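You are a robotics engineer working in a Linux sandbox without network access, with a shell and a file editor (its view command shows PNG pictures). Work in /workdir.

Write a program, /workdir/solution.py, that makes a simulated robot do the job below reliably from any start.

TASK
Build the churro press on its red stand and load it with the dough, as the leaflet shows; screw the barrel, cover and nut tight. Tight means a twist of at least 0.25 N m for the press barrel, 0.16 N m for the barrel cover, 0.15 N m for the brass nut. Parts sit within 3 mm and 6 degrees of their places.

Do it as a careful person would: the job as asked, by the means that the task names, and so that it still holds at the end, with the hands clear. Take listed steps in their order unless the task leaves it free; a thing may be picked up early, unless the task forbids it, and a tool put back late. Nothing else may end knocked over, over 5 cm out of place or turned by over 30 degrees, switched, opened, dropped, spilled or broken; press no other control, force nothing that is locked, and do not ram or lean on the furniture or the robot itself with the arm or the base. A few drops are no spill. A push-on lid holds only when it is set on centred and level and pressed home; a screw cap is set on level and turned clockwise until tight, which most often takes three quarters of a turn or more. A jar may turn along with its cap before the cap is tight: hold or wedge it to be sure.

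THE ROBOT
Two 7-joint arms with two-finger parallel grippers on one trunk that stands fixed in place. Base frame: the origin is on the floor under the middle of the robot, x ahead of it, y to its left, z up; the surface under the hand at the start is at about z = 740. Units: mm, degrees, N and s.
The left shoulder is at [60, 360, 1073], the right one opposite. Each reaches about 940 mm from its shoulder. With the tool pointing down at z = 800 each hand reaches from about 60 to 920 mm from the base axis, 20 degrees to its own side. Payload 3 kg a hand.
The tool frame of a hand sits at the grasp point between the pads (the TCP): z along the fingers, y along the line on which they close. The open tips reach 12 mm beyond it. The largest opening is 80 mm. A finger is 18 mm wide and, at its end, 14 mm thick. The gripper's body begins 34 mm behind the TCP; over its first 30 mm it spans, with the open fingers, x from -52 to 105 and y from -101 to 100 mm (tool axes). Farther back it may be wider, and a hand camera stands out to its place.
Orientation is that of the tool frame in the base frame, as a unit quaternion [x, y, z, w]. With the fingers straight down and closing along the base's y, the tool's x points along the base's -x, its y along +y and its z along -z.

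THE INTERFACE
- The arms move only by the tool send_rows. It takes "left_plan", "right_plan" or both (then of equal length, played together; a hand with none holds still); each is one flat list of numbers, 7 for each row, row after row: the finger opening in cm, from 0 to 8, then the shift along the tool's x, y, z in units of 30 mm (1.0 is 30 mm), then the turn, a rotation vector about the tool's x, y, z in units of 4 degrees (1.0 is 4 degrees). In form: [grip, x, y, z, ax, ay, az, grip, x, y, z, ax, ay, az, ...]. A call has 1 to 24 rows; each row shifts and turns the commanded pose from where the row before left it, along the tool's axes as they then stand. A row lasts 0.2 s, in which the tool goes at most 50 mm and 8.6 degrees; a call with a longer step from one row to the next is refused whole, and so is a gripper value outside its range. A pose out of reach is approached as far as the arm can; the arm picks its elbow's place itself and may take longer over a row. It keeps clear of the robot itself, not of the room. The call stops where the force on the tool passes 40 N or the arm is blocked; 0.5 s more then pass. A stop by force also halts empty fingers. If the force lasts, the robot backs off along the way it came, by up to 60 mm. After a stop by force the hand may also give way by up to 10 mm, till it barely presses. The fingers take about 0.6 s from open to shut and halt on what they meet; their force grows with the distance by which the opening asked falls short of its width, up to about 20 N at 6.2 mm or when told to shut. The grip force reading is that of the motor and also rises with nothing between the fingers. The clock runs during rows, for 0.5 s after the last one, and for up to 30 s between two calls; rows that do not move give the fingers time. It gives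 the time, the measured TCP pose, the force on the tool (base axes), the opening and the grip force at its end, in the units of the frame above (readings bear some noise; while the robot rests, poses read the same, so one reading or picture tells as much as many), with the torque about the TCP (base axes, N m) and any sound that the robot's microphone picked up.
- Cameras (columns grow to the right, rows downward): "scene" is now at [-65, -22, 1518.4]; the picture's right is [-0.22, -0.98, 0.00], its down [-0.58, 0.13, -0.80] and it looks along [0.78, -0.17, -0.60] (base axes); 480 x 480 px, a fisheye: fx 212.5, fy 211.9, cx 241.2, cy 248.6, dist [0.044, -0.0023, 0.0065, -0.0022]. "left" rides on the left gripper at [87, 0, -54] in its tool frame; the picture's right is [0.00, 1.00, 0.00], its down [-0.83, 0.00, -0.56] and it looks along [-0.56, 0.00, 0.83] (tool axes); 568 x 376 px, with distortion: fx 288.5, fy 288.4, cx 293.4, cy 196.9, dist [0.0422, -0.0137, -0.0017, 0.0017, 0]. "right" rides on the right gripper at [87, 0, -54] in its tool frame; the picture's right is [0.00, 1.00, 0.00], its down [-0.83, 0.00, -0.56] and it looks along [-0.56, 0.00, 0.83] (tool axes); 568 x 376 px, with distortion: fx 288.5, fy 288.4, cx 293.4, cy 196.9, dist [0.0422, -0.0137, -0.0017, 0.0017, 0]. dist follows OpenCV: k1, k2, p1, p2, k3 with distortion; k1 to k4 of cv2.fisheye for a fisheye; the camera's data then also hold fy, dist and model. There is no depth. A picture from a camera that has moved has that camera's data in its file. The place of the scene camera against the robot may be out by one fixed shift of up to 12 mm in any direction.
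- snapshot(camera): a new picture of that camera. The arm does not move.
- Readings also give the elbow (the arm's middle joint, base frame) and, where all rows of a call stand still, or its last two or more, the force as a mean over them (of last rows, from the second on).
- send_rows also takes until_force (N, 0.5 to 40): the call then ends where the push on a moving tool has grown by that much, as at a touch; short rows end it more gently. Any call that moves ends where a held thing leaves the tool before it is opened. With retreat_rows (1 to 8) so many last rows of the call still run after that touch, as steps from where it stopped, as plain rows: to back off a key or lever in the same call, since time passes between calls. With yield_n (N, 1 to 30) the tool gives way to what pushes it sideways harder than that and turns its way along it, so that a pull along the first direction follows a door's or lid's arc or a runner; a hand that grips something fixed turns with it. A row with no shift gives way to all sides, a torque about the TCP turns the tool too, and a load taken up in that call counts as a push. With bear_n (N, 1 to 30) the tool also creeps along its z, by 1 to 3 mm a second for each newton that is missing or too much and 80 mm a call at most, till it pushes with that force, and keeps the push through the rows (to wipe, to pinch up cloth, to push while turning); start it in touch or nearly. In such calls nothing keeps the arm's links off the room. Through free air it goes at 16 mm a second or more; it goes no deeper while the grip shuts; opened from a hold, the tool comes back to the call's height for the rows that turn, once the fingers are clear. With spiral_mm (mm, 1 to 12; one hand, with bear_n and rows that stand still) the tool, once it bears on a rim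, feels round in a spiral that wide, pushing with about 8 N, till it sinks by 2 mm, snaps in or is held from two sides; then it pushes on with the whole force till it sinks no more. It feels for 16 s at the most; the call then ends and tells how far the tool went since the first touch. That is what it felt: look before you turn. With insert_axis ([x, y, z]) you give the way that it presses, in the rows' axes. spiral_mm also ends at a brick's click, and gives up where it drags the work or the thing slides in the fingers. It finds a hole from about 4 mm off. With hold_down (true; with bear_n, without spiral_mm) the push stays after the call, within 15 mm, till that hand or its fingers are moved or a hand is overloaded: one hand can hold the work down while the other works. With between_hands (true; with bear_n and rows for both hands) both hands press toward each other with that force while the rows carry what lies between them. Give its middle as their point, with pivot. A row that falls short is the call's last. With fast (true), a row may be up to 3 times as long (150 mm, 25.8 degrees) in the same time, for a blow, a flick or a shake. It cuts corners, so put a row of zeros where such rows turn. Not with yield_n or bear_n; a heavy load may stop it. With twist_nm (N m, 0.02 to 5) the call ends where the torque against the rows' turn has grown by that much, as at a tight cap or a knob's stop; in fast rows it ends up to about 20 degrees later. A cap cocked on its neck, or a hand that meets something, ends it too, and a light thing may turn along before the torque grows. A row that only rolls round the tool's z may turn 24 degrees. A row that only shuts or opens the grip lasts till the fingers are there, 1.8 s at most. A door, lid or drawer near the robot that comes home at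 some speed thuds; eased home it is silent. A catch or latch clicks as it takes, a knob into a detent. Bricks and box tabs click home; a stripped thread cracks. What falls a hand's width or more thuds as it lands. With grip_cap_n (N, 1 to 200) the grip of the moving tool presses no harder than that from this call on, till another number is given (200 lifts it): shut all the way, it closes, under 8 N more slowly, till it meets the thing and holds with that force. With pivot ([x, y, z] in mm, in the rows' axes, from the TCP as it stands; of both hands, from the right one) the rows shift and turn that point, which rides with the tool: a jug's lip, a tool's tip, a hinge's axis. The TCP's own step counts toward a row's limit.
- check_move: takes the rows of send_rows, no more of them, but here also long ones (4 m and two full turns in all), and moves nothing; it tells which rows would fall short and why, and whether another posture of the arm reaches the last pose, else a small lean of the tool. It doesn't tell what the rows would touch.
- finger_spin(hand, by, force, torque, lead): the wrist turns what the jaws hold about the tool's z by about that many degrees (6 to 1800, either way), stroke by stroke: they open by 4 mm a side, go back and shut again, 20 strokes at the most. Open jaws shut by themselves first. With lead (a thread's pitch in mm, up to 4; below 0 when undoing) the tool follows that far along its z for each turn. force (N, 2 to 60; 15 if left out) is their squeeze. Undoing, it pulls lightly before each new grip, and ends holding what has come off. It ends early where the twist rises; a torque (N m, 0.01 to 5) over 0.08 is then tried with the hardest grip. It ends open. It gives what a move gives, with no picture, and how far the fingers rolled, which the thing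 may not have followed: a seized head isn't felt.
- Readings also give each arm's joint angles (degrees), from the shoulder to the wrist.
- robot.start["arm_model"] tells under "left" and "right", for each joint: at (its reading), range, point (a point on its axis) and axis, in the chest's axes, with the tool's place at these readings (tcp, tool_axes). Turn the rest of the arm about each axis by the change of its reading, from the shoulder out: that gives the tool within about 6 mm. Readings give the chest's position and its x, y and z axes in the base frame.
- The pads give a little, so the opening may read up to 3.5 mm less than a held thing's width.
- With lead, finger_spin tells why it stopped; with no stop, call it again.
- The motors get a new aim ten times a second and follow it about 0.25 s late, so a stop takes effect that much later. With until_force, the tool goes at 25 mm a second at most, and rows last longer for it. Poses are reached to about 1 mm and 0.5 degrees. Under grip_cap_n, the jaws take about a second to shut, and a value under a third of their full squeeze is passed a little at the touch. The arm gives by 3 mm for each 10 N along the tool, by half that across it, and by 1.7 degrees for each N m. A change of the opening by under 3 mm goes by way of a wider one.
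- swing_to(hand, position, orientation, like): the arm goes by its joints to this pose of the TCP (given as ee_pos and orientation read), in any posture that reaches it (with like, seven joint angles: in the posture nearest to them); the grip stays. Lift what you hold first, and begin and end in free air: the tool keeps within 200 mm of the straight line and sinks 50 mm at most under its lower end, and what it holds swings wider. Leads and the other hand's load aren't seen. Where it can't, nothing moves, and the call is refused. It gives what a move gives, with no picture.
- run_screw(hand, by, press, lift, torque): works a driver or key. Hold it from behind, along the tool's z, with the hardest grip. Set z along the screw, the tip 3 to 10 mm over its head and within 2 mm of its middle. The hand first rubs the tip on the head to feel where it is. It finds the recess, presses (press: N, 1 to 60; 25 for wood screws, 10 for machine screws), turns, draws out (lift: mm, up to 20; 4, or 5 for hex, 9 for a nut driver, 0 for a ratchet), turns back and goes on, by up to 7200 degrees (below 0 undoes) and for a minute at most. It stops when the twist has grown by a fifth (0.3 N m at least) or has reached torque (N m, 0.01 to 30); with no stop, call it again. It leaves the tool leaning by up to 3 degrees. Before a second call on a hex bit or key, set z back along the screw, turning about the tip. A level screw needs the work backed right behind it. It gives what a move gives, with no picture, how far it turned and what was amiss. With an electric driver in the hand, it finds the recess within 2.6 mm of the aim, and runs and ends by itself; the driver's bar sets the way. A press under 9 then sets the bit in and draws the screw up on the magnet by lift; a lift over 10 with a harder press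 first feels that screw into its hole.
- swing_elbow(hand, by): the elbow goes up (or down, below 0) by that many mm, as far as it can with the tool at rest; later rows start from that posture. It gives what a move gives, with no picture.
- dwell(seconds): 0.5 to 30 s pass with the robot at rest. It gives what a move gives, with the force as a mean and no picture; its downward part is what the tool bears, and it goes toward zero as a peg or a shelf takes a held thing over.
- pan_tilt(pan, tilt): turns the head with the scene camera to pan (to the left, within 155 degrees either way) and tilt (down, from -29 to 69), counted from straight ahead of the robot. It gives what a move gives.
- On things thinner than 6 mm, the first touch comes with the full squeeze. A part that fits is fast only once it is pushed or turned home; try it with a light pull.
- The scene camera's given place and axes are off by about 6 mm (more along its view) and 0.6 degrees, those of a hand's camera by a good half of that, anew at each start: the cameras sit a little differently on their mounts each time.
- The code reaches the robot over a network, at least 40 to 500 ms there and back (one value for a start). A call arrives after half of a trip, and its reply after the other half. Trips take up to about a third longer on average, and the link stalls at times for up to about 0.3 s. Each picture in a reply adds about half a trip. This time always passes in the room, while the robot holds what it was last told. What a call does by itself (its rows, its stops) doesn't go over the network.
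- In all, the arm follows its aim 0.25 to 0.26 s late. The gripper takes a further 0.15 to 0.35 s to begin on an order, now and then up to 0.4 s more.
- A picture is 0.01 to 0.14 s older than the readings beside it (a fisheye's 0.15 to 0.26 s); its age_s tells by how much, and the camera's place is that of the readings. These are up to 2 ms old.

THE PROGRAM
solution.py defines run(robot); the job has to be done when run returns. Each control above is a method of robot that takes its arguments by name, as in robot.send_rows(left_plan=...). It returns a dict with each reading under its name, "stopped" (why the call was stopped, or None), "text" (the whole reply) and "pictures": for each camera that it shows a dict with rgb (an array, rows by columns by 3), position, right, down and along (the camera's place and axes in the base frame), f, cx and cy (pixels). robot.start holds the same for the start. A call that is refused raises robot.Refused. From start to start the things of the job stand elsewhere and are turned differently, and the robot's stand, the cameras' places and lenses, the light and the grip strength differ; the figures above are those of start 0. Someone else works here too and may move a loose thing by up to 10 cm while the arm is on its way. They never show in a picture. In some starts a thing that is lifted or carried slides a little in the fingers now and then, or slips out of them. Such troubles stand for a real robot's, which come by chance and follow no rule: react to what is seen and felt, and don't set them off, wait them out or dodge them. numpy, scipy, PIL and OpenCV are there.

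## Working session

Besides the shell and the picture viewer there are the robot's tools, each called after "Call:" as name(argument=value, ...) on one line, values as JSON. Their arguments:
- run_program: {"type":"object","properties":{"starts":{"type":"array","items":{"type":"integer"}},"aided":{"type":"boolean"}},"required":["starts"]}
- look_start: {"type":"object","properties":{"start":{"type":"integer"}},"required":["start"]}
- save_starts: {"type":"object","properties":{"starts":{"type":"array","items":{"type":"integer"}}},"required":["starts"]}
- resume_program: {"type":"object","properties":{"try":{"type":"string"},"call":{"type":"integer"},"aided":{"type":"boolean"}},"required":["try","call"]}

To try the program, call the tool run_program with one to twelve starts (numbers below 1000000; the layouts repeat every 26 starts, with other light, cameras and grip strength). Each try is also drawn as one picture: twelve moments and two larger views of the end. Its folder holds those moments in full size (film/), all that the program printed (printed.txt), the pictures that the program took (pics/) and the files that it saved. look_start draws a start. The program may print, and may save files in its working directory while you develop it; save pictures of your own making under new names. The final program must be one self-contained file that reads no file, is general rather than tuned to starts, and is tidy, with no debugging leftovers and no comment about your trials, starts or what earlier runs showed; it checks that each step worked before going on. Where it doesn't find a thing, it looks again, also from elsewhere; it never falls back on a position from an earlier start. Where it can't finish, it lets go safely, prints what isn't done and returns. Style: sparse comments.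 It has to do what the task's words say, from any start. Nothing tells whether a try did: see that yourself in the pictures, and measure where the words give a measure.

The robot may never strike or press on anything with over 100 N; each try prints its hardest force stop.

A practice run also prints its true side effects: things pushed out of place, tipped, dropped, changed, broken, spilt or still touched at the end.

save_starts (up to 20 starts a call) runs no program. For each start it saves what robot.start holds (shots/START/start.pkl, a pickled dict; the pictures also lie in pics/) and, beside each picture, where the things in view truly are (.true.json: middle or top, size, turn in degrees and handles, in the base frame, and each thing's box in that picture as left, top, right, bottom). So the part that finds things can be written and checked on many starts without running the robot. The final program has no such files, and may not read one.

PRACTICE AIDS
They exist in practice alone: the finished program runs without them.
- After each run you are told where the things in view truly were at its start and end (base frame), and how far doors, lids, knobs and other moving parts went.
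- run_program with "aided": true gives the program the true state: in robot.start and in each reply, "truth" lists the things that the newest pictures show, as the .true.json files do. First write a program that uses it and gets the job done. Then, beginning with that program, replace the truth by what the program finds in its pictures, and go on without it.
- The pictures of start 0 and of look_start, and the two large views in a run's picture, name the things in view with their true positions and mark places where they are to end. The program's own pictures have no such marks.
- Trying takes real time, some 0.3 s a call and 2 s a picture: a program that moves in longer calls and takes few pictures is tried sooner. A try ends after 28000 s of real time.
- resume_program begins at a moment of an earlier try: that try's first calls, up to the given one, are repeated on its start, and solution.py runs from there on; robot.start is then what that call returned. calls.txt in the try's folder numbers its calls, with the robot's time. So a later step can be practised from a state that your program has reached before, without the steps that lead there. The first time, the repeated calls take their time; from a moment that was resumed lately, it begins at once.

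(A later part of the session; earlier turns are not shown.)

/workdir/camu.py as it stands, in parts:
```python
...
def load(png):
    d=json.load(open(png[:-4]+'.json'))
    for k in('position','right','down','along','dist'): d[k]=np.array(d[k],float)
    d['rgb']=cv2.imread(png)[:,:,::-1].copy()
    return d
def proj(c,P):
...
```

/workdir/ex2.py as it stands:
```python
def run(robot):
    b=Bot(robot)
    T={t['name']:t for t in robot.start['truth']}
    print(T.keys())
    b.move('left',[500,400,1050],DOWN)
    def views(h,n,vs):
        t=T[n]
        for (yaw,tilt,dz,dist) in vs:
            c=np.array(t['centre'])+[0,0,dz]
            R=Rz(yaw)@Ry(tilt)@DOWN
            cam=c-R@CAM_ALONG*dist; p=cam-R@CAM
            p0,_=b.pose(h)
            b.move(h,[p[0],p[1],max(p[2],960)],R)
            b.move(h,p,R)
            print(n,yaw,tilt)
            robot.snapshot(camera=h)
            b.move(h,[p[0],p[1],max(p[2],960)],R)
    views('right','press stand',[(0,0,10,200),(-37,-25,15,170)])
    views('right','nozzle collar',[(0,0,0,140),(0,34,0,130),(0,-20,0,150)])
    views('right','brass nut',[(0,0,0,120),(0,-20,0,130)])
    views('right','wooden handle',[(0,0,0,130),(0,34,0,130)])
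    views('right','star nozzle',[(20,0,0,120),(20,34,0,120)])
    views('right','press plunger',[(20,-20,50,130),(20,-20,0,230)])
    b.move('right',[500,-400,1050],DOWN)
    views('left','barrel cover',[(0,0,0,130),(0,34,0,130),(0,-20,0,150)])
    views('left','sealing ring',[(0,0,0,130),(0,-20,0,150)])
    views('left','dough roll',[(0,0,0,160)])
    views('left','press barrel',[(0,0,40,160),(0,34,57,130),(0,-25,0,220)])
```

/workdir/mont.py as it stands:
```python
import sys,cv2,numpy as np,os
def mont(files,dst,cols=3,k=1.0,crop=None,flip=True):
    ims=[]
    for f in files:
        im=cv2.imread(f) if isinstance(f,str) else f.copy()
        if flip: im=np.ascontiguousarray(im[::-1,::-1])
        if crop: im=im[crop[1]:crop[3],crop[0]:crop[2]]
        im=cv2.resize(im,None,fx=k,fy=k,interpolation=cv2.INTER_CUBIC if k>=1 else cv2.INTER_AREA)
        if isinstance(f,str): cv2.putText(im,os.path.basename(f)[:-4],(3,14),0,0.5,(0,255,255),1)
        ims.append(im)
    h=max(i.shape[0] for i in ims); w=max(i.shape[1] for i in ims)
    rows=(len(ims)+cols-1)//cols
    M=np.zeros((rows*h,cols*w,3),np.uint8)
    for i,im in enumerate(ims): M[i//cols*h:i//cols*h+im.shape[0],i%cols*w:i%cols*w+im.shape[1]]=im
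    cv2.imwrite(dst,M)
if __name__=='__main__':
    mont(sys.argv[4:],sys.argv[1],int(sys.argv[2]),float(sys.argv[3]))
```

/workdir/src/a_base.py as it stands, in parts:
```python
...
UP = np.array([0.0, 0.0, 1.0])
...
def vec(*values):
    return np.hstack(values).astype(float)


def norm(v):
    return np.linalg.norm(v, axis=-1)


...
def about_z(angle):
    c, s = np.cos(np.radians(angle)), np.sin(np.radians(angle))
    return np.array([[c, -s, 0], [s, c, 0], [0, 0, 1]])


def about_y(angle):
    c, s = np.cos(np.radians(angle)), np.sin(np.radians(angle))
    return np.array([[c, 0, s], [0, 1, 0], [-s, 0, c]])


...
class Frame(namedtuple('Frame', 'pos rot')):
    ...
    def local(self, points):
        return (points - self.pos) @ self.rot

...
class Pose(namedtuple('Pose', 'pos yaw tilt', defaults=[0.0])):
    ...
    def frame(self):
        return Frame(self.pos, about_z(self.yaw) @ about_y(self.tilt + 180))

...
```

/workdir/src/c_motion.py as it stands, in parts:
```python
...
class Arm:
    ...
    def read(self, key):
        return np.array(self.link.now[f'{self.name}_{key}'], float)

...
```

View /workdir/v/m1.png

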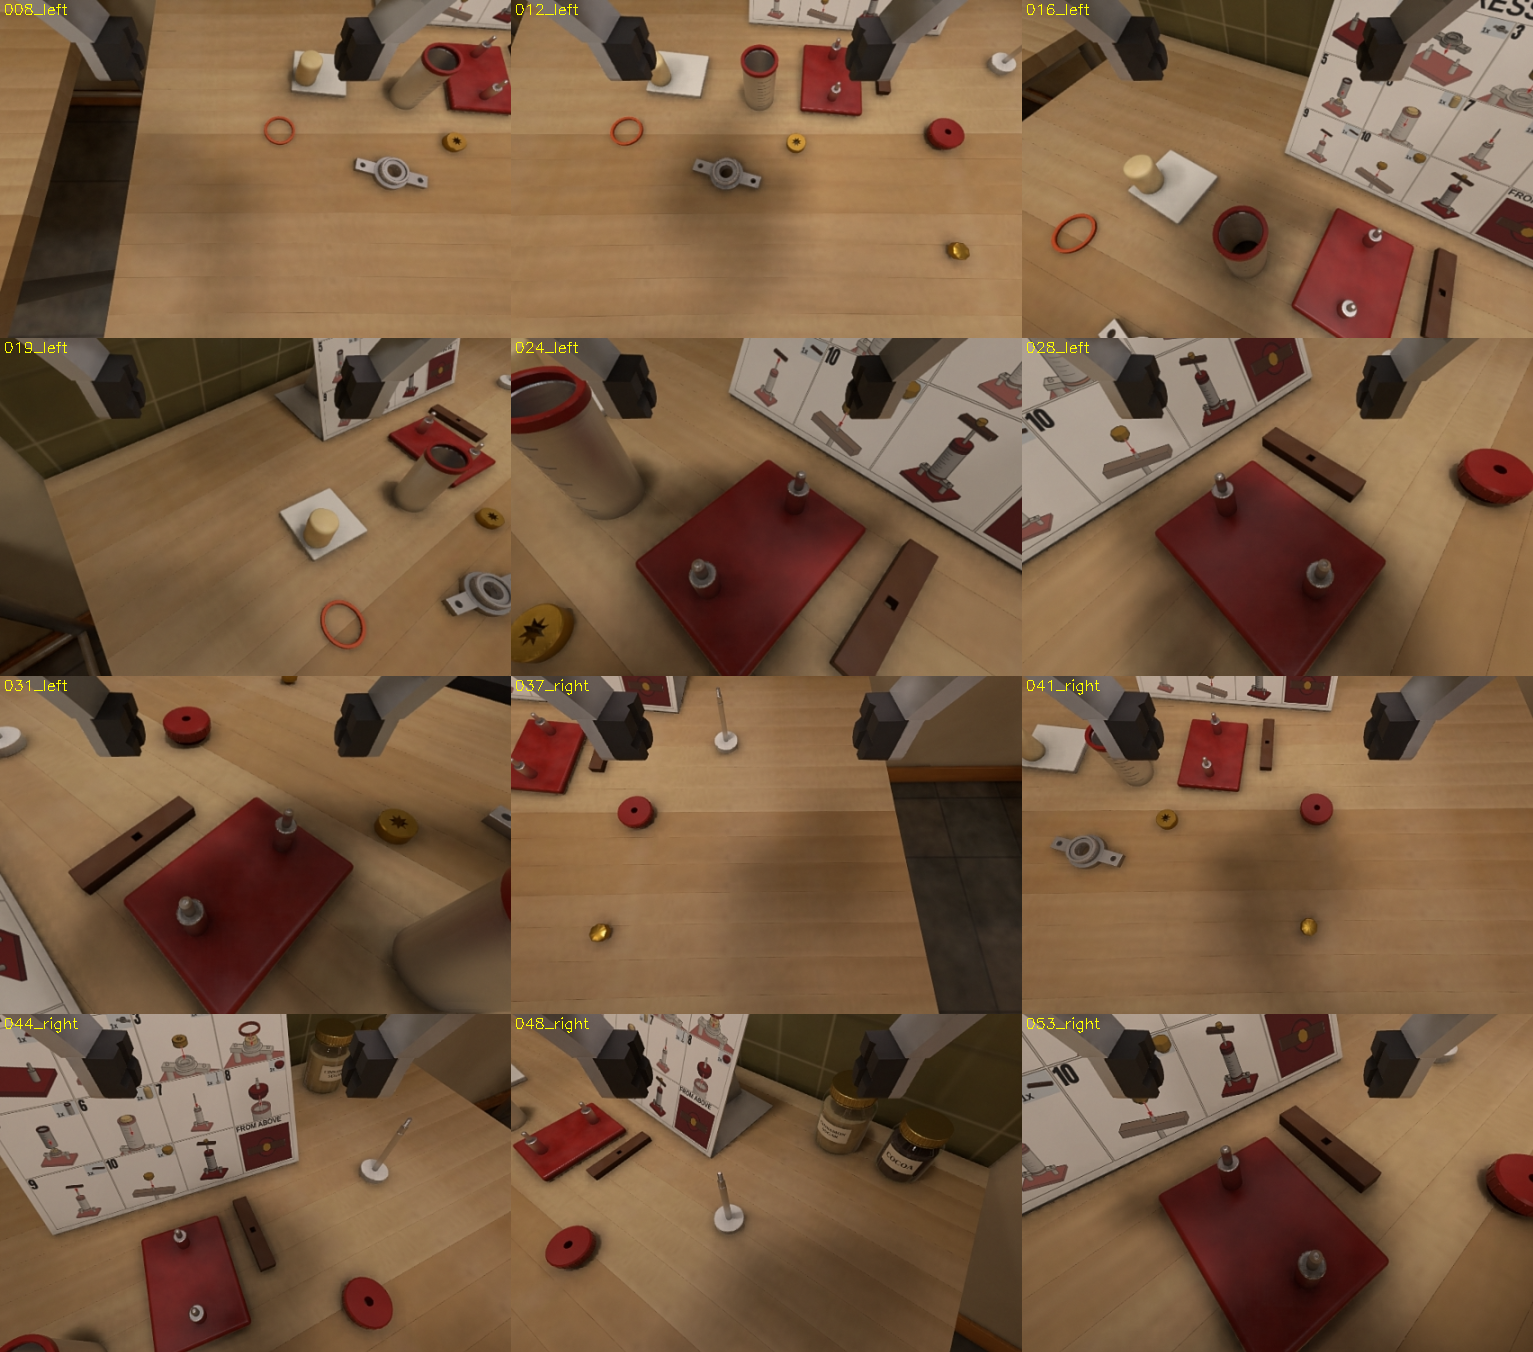

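```bash
cd /workdir && cat > src/b_shapes.py <<'E'


# ---------------------------------------------------------------- what the things look like

RED, ORANGE, BRASS, WHITE, STEEL, BROWN, CREAM, PLAIN = range(8)


class Solid(namedtuple('Solid', 'colour middle half round bore')):
    """An upright box, cylinder or tube."""

    def distance(self, points):
        q = np.abs(points - self.middle)
        if self.round:
            radial = norm(q[..., :2])
            across = np.maximum(radial - self.half[0], self.bore - radial) if self.bore else radial - self.half[0]
            q = np.stack([across, q[..., 2] - self.half[2]], -1)
        else:
            q = q - self.half
        return norm(np.maximum(q, 0)) + np.minimum(q.max(-1), 0)

    def entry(self, eye, rays):
        """Where each ray from the eye first meets the solid, as a multiple of the ray."""
        eye = eye - self.middle
        rays = np.where(np.abs(rays) < 1e-9, 1e-9, rays)
        ends = (np.array([-self.half, self.half])[:, None] - eye) / rays
        first, last = ends.min(0), ends.max(0)
        if not self.round:
            return np.where((first.max(1) < last.min(1)) & (last.min(1) > 0), first.max(1), np.inf)
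        flat = (rays[:, :2] ** 2).sum(1)
        nearest = -(rays[:, :2] @ eye[:2]) / flat
        miss = eye[:2] @ eye[:2] / flat - nearest ** 2
        outer, inner = (np.sqrt(np.maximum(r ** 2 / flat - miss, 0)) for r in (self.half[0], self.bore))
        first, last = np.maximum(first[:, 2], nearest - outer), np.minimum(last[:, 2], nearest + outer)
        first = np.where(np.abs(first - nearest) < inner, nearest + inner, first)
        return np.where((first < last) & (last > 0), first, np.inf)

    def outline(self, step, radius=None):
        """Points round the solid's cross-section, and the directions along it."""
        if self.round:
            radius = radius or self.half[0]
            angle = np.linspace(0, 2 * np.pi, max(8, int(2 * np.pi * radius / step)), endpoint=False)
            cos, sin = np.cos(angle), np.sin(angle)
            return radius * np.c_[cos, sin, 0 * cos], np.c_[-sin, cos, 0 * cos]
        corners = self.half * [[1, 1, 0], [-1, 1, 0], [-1, -1, 0], [1, -1, 0]]
        sides = [segment(a, b, step) for a, b in zip(corners, np.roll(corners, -1, 0))]
        return tuple(np.vstack(column) for column in zip(*sides))

    def edges(self, eye, step):
        """Points on the edges and on the flanks as seen from the eye, and the directions along them."""
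        rise = self.half * UP
        loops = [self.outline(step)] + ([self.outline(step, self.bore)] if self.bore else [])
        lines = [(points + end, along) for points, along in loops for end in (rise, -rise)]
        if self.round:
            toward = (eye - self.middle) * [1, 1, 0]
            reach = max(norm(toward), self.half[0])
            spread = np.degrees(np.arccos(self.half[0] / reach))
            flanks = [about_z(side * spread) @ toward * self.half[0] / reach for side in (1, -1)]
        else:
            flanks = self.half * [[1, 1, 0], [-1, 1, 0], [-1, -1, 0], [1, -1, 0]]
        lines += [segment(flank - rise, flank + rise, step) for flank in flanks]
        points, along = (np.vstack(column) for column in zip(*lines))
        return points + self.middle, along

    def skin(self, step):
        rise = self.half * UP
        wall = self.outline(step)[0] + segment(-rise, rise, step)[0][:, None]
        x, y = (segment(vec(-h, 0, 0), vec(h, 0, 0), step)[0][:, 0] for h in self.half[:2])
        face = np.stack(np.meshgrid(x, y, [0.0]), -1).reshape(-1, 3)
        if self.round:
            radii = segment(vec(self.bore, 0, 0), self.half * [1, 0, 0], step)[0][:, 0]
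            face = np.vstack([self.outline(step, radius)[0] for radius in radii])
        return np.vstack([wall.reshape(-1, 3), face + rise, face - rise]) + self.middle


def segment(a, b, step):
    count = max(1, int(round(norm(b - a) / step)))
    return a + (np.arange(count)[:, None] + 0.5) / count * (b - a), np.tile((b - a) / norm(b - a), (count, 1))


def tube(colour, width, low, high, bore=0.0, x=0.0):
    return Solid(colour, vec(x, 0, (low + high) / 2), vec(width, width, high - low) / 2, True, bore / 2)


def block(colour, *ranges):
    return Solid(colour, np.mean(ranges, 1), np.abs(np.diff(ranges)[:, 0]) / 2, False, 0.0)


class Shape:
    """Solids that make up one thing; its frame lies in the middle of its underside."""

    def __init__(self, name, solids, period=0):
        self.name, self.solids, self.period = name, solids, period
        self.height = max(s.middle[2] + s.half[2] for s in solids)
        self.radius = max(norm(s.middle[:2]) + (s.half[0] if s.round else norm(s.half[:2])) for s in solids)
        self.step = float(np.clip(max(self.radius, self.height / 2) / 12, 2, 10))
        skins = [s.skin(self.step * 1.5) for s in solids]
        skin = np.vstack(skins)
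        outside = self.distance(skin) > -0.1
        self.skin = skin[outside]
        self.colours = np.repeat([s.colour for s in solids], [len(s) for s in skins])[outside]

    def distance(self, points):
        return np.min([s.distance(points) for s in self.solids], 0)


class Body(namedtuple('Body', 'shape frame')):
    @property
    def middle(self):
        return self.frame.points(UP * self.shape.height / 2)

    @property
    def skin(self):
        return self.frame.points(self.shape.skin)

    def distance(self, points):
        return self.shape.distance(self.frame.local(points))

    def entry(self, eye, rays):
        eye, rays = self.frame.local(eye), rays @ self.frame.rot
        return np.min([s.entry(eye, rays) for s in self.shape.solids], 0)

    def edges(self, eye):
        lines = [s.edges(self.frame.local(eye), self.shape.step) for s in self.shape.solids]
        points, along = (np.vstack(column) for column in zip(*lines))
        return self.frame.points(points), along @ self.frame.rot.T


STAND = Shape('stand', [block(RED, (-80, 80), (-60, 60), (0, 16))] + [
    tube(STEEL, *size, x=x) for x in (-50, 50) for size in ((18, 16, 46), (8, 46, 63))], 180)
COLLAR = Shape('nozzle collar', [
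    block(STEEL, (-62, -28), (-11, 11), (0, 12)), block(STEEL, (28, 62), (-11, 11), (0, 12)),
    tube(STEEL, 60, 0, 12, 24), tube(STEEL, 47.5, 12, 22, 24), tube(STEEL, 47.5, 22, 26, 37.5)], 180)
NOZZLE = Shape('star nozzle', [tube(BRASS, 36, 0, 14)])
RING = Shape('sealing ring', [tube(ORANGE, 59, 0, 6, 48.5)])
BARREL = Shape('barrel', [tube(PLAIN, 58, 0, 105, 49), tube(RED, 62, 105, 114, 49)])
DOUGH = Shape('dough', [tube(CREAM, 43, 0, 58)])
PLUNGER = Shape('plunger', [tube(WHITE, 47, 0, 12), tube(PLAIN, 10, 12, 107), tube(PLAIN, 8.5, 107, 120),
                            tube(PLAIN, 6, 120, 135.5)])
COVER = Shape('cover', [tube(PLAIN, 47, 0, 8, 11.5), tube(RED, 60, 8, 24, 11.5)])
HANDLE = Shape('handle', [block(BROWN, (-60, 60), (-12, 12), (0, 14))], 180)
NUT = Shape('brass nut', [tube(BRASS, 25, 0, 14), tube(BRASS, 16, 14, 18)])
BOARD = Shape('dough board', [block(WHITE, (-55, 55), (-50, 50), (0, 12))], 180)
LEAFLET = Shape('leaflet', [block(WHITE, (-1, 1), (-210, 210), (0, 297))], 360)
E
cat > dev.py <<'E'
import json,glob,pickle,sys,os,time
SRC=''.join(open(f).read() for f in sorted(glob.glob('/workdir/src/[a-c]_*.py')) if 'motion' not in f)
exec(compile(SRC,'SRC','exec'))
np.set_printoptions(precision=2, suppress=True, linewidth=200)
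SH=dict(stand=STAND,collar=COLLAR,nozzle=NOZZLE,ring=RING,barrel=BARREL,roll=DOUGH,plunger=PLUNGER,cover=COVER,handle=HANDLE,nut=NUT,board=BOARD)
def tbody(t):
    sh=SH.get(t['name'].split()[-1])
    if sh is None: return None
    R=about_z(t['yaw'])
    if t['tilt']>3: R=about_z(t['yaw'])@about_y(t['tilt'])
    c=np.array(t['centre'],float)
    H={STAND:64,NUT:19}.get(sh,sh.height)
    pos=c-R[:,2]*H/2
    if t['tilt']<=1:
        for z in (740,752):
            if abs(pos[2]-z)<1: pos[2]=z
    return Body(sh,Frame(pos,R))
def loadrun(d):
    L=json.load(open(d+'/log.json'))
    fs=sorted(f for f in glob.glob(d+'/pics/*.png') if 'scene' not in f and '/000_' not in f)
    for l,f in zip(L,fs):
        p=json.load(open(f[:-4]+'.json')); p['rgb']=cv2.imread(f)[:,:,::-1].copy(); l['pic']=p; l['file']=f
        l['tool']=Frame(np.array(l['pos']),np.array(l['rot']))
    return L
RUNS=sorted(glob.glob('/workdir/runs/019_*')+glob.glob('/workdir/runs/020_*'))
E
cat > t_col.py <<'E'
from dev import *
import camu
data={}
for d in RUNS:
    L=loadrun(d); T={}
    for l in L:
        for t in l['truth']: T[t['name']]=t
    B=[b for b in map(tbody,T.values()) if b]
    ref={}
    for l in L:
        p=l['pic']; 
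        for k in('position','right','down','along','dist'): p[k]=np.array(p[k],float)
        im=np.log(cv2.GaussianBlur(p['rgb'].astype(np.float32),(0,0),0.7)+6)
        f=np.stack([im[...,0]-im[...,1],im[...,1]-im[...,2],im[...,:2].mean(-1)],-1)
        if l['arm'] not in ref: ref[l['arm']]=np.median(f[40:260,150:420].reshape(-1,3),0); 
        f=f-ref[l['arm']]; eye=p['position']
        def take(P,key):
            q=(P-eye)@p['along']; uv=camu.proj(p,P); ok=(q>50)&(uv[:,0]>5)&(uv[:,0]<562)&(uv[:,1]>5)&(uv[:,1]<262)
            uv=uv[ok].round().astype(int); data.setdefault(key,[]).append(f[uv[:,1],uv[:,0]])
        for b in B:
            if b.frame.lean>3: continue
            P=b.skin; r=P-eye; vis=np.min([o.entry(eye,r) for o in B],0)>1-0.5/norm(r)
            # keep only points well inside the outline
            for dv in (p['right'],-p['right'],p['down'],-p['down']):
                vis&=np.isfinite(b.entry(eye,r+dv*(2 if b.shape is RING else 4)))
            top=b.shape.distance(b.shape.skin+[0,0,1])>0.9
            for c in set(b.shape.colours):
                for tp in (0,1): take(P[vis&(b.shape.colours==c)&(top==tp)],(b.shape.name,int(c),tp))
        G=np.c_[np.random.uniform(300,800,600),np.random.uniform(-500,500,600),np.full(600,740.)]
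        ok=np.min([o.entry(eye,G-eye+dv) for o in B for dv in ([0,0,0],[8,0,0],[-8,0,0],[0,8,0],[0,-8,0])],0)>1
        take(G[ok],('table',9,1))
    if d.endswith(('26','30','33','41')): print(ref)
data={k:np.vstack(v) for k,v in data.items()}
pickle.dump(data,open('v/col.pkl','wb'))
for k,v in sorted(data.items()):
    if len(v)>30: print(k,len(v),*[np.percentile(v[:,i],[3,15,50,85,97]) for i in range(3)])
E
python3 t_col.py
```

```text
{'left': array([0.23, 0.33, 4.94], dtype=float32), 'right': array([0.26, 0.35, 4.88], dtype=float32)}
{'left': array([0.28, 0.38, 4.76], dtype=float32), 'right': array([0.27, 0.37, 4.77], dtype=float32)}
{'left': array([0.28, 0.39, 4.84], dtype=float32), 'right': array([0.24, 0.35, 4.65], dtype=float32)}
{'left': array([0.19, 0.31, 4.79], dtype=float32), 'right': array([0.19, 0.3 , 4.68], dtype=float32)}
('barrel', 0, 0) 411 [-0.05  0.04  0.49  0.87  1.02] [-0.25 -0.17 -0.01  0.08  0.2 ] [-1.16 -0.98 -0.63 -0.28  0.06]
('barrel', 0, 1) 594 [-0.06  0.06  0.63  0.86  0.98] [-0.31 -0.25 -0.16 -0.03  0.07] [-1.07 -0.82 -0.56 -0.35  0.13]
('barrel', 7, 0) 7570 [-0.07 -0.05 -0.01  0.02  0.17] [-0.14 -0.06 -0.02  0.04  0.07] [-0.73 -0.48 -0.28 -0.13 -0.01]
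('brass nut', 2, 0) 2453 [-0.09 -0.01  0.1   0.21  0.25] [0.02 0.31 0.65 1.11 1.33] [-0.87 -0.61 -0.34  0.22  0.56]
('brass nut', 2, 1) 2675 [-0.08  0.01  0.07  0.11  0.22] [0.13 0.48 0.63 0.75 1.17] [-0.6  -0.36 -0.07  0.25  0.55]
('cover', 0, 0) 3840 [0.05 0.51 0.82 0.95 1.04] [-0.27 -0.19  0.04  0.15  0.22] [-1.42 -1.22 -0.94 -0.61 -0.34]
('cover', 0, 1) 14576 [0.1  0.68 0.85 1.   1.1 ] [-0.33 -0.3  -0.23 -0.14  0.02] [-1.03 -0.73 -0.54 -0.39 -0.1 ]
('dough', 6, 0) 8476 [-0.1  -0.04  0.01  0.04  0.21] [-0.09  0.01  0.08  0.16  0.24] [-0.64 -0.41 -0.18  0.02  0.29]
('dough', 6, 1) 4322 [-0.12 -0.11 -0.1  -0.06  0.02] [-0.15 -0.05 -0.02  0.    0.06] [-0.16  0.1   0.3   0.4   0.5 ]
('dough board', 3, 0) 285 [-0.18 -0.15 -0.08 -0.03  0.59] [-0.29 -0.25 -0.14 -0.02  0.05] [-0.76 -0.55 -0.35  0.07  0.31]
('dough board', 3, 1) 7756 [-0.2  -0.2  -0.19 -0.16  0.02] [-0.29 -0.29 -0.28 -0.25 -0.02] [-0.37  0.13  0.35  0.48  0.54]
('handle', 5, 0) 906 [-0.01  0.13  0.24  0.35  0.44] [-0.11 -0.02  0.13  0.29  0.38] [-1.7  -1.5  -1.12 -0.6  -0.08]
('handle', 5, 1) 3576 [-0.01  0.12  0.16  0.19  0.31] [-0.12 -0.07 -0.01  0.04  0.12] [-1.24 -0.79 -0.57 -0.43 -0.08]
('nozzle collar', 4, 0) 3061 [-0.2  -0.18 -0.14 -0.05  0.02] [-0.33 -0.3  -0.26 -0.11  0.03] [-0.77 -0.53 -0.23  0.06  0.25]
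('nozzle collar', 4, 1) 4133 [-0.21 -0.18 -0.16 -0.11 -0.03] [-0.33 -0.31 -0.28 -0.22 -0.07] [-0.75 -0.4  -0.07  0.2   0.36]
('plunger', 3, 0) 186 [-0.18 -0.12 -0.08 -0.03 -0.  ] [-0.28 -0.19 -0.14 -0.04  0.02] [-0.69 -0.49 -0.33 -0.08  0.31]
('plunger', 3, 1) 1602 [-0.21 -0.21 -0.19 -0.17 -0.06] [-0.32 -0.31 -0.3  -0.26 -0.1 ] [-0.17  0.09  0.37  0.5   0.6 ]
('plunger', 7, 0) 1780 [-0.21 -0.19 -0.15 -0.04  0.02] [-0.31 -0.29 -0.24 -0.06  0.03] [-0.39 -0.19  0.02  0.27  0.43]
('sealing ring', 1, 0) 879 [-0.03  0.06  0.45  0.64  0.84] [-0.22  0.    0.13  0.33  0.58] [-1.03 -0.7  -0.33 -0.07  0.12]
('sealing ring', 1, 1) 3347 [-0.01  0.05  0.37  0.54  0.66] [-0.04  0.01  0.1   0.2   0.33] [-0.74 -0.46 -0.19 -0.04  0.09]
('stand', 0, 0) 618 [0.01 0.13 0.57 0.96 1.04] [-0.26 -0.12  0.05  0.15  0.21] [-1.41 -1.26 -0.97 -0.58 -0.34]
('stand', 0, 1) 22843 [0.21 0.52 0.73 0.91 1.04] [-0.34 -0.31 -0.25 -0.17 -0.02] [-1.21 -1.01 -0.7  -0.43 -0.22]
('stand', 4, 0) 5958 [-0.18 -0.12  0.15  0.77  0.94] [-0.34 -0.3  -0.23 -0.14 -0.05] [-1.46 -1.16 -0.64 -0.12  0.3 ]
('stand', 4, 1) 1875 [-0.18 -0.13 -0.01  0.51  0.9 ] [-0.33 -0.3  -0.24 -0.15 -0.06] [-1.04 -0.63 -0.3   0.04  0.32]
('star nozzle', 2, 0) 2126 [-0.01  0.07  0.15  0.22  0.27] [-0.03  0.45  0.8   1.15  1.3 ] [-0.88 -0.68 -0.47 -0.19  0.12]
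('star nozzle', 2, 1) 7924 [-0.01  0.03  0.07  0.13  0.29] [0.02 0.43 0.62 0.8  1.06] [-1.25 -0.65 -0.24  0.11  0.26]
('table', 9, 1) 41979 [-0.06 -0.04 -0.01  0.02  0.05] [-0.05 -0.03  0.    0.06  0.09] [-0.39 -0.11  0.07  0.19  0.3 ]
```

```bash
cd /workdir && cat > t_col2.py <<'E'
from dev import *
import mont
ims=[]
for d,i in (('019_start27',2),('020_start44',3),('019_start34',0),('019_start31',1)):
    L=loadrun('runs/'+d); p=L[i]['pic']
    im=np.log(cv2.GaussianBlur(p['rgb'].astype(np.float32),(0,0),1.0)+6)
    f=np.stack([im[...,0]-im[...,1],im[...,1]-im[...,2],im[...,:2].mean(-1)],-1)
    f-=np.median(f[40:260,150:420].reshape(-1,3),0)
    g=lambda x:cv2.cvtColor(np.clip(128+x*255,0,255).astype(np.uint8),cv2.COLOR_GRAY2BGR)
    ims+=[p['rgb'][:,:,::-1],g((f[...,1]-1.3*f[...,0])*3),g(-f[...,0]*3)]
mont.mont(ims,'v/m1.png',3,0.9)
E
python3 t_col2.py
```

```text
(no output)
```

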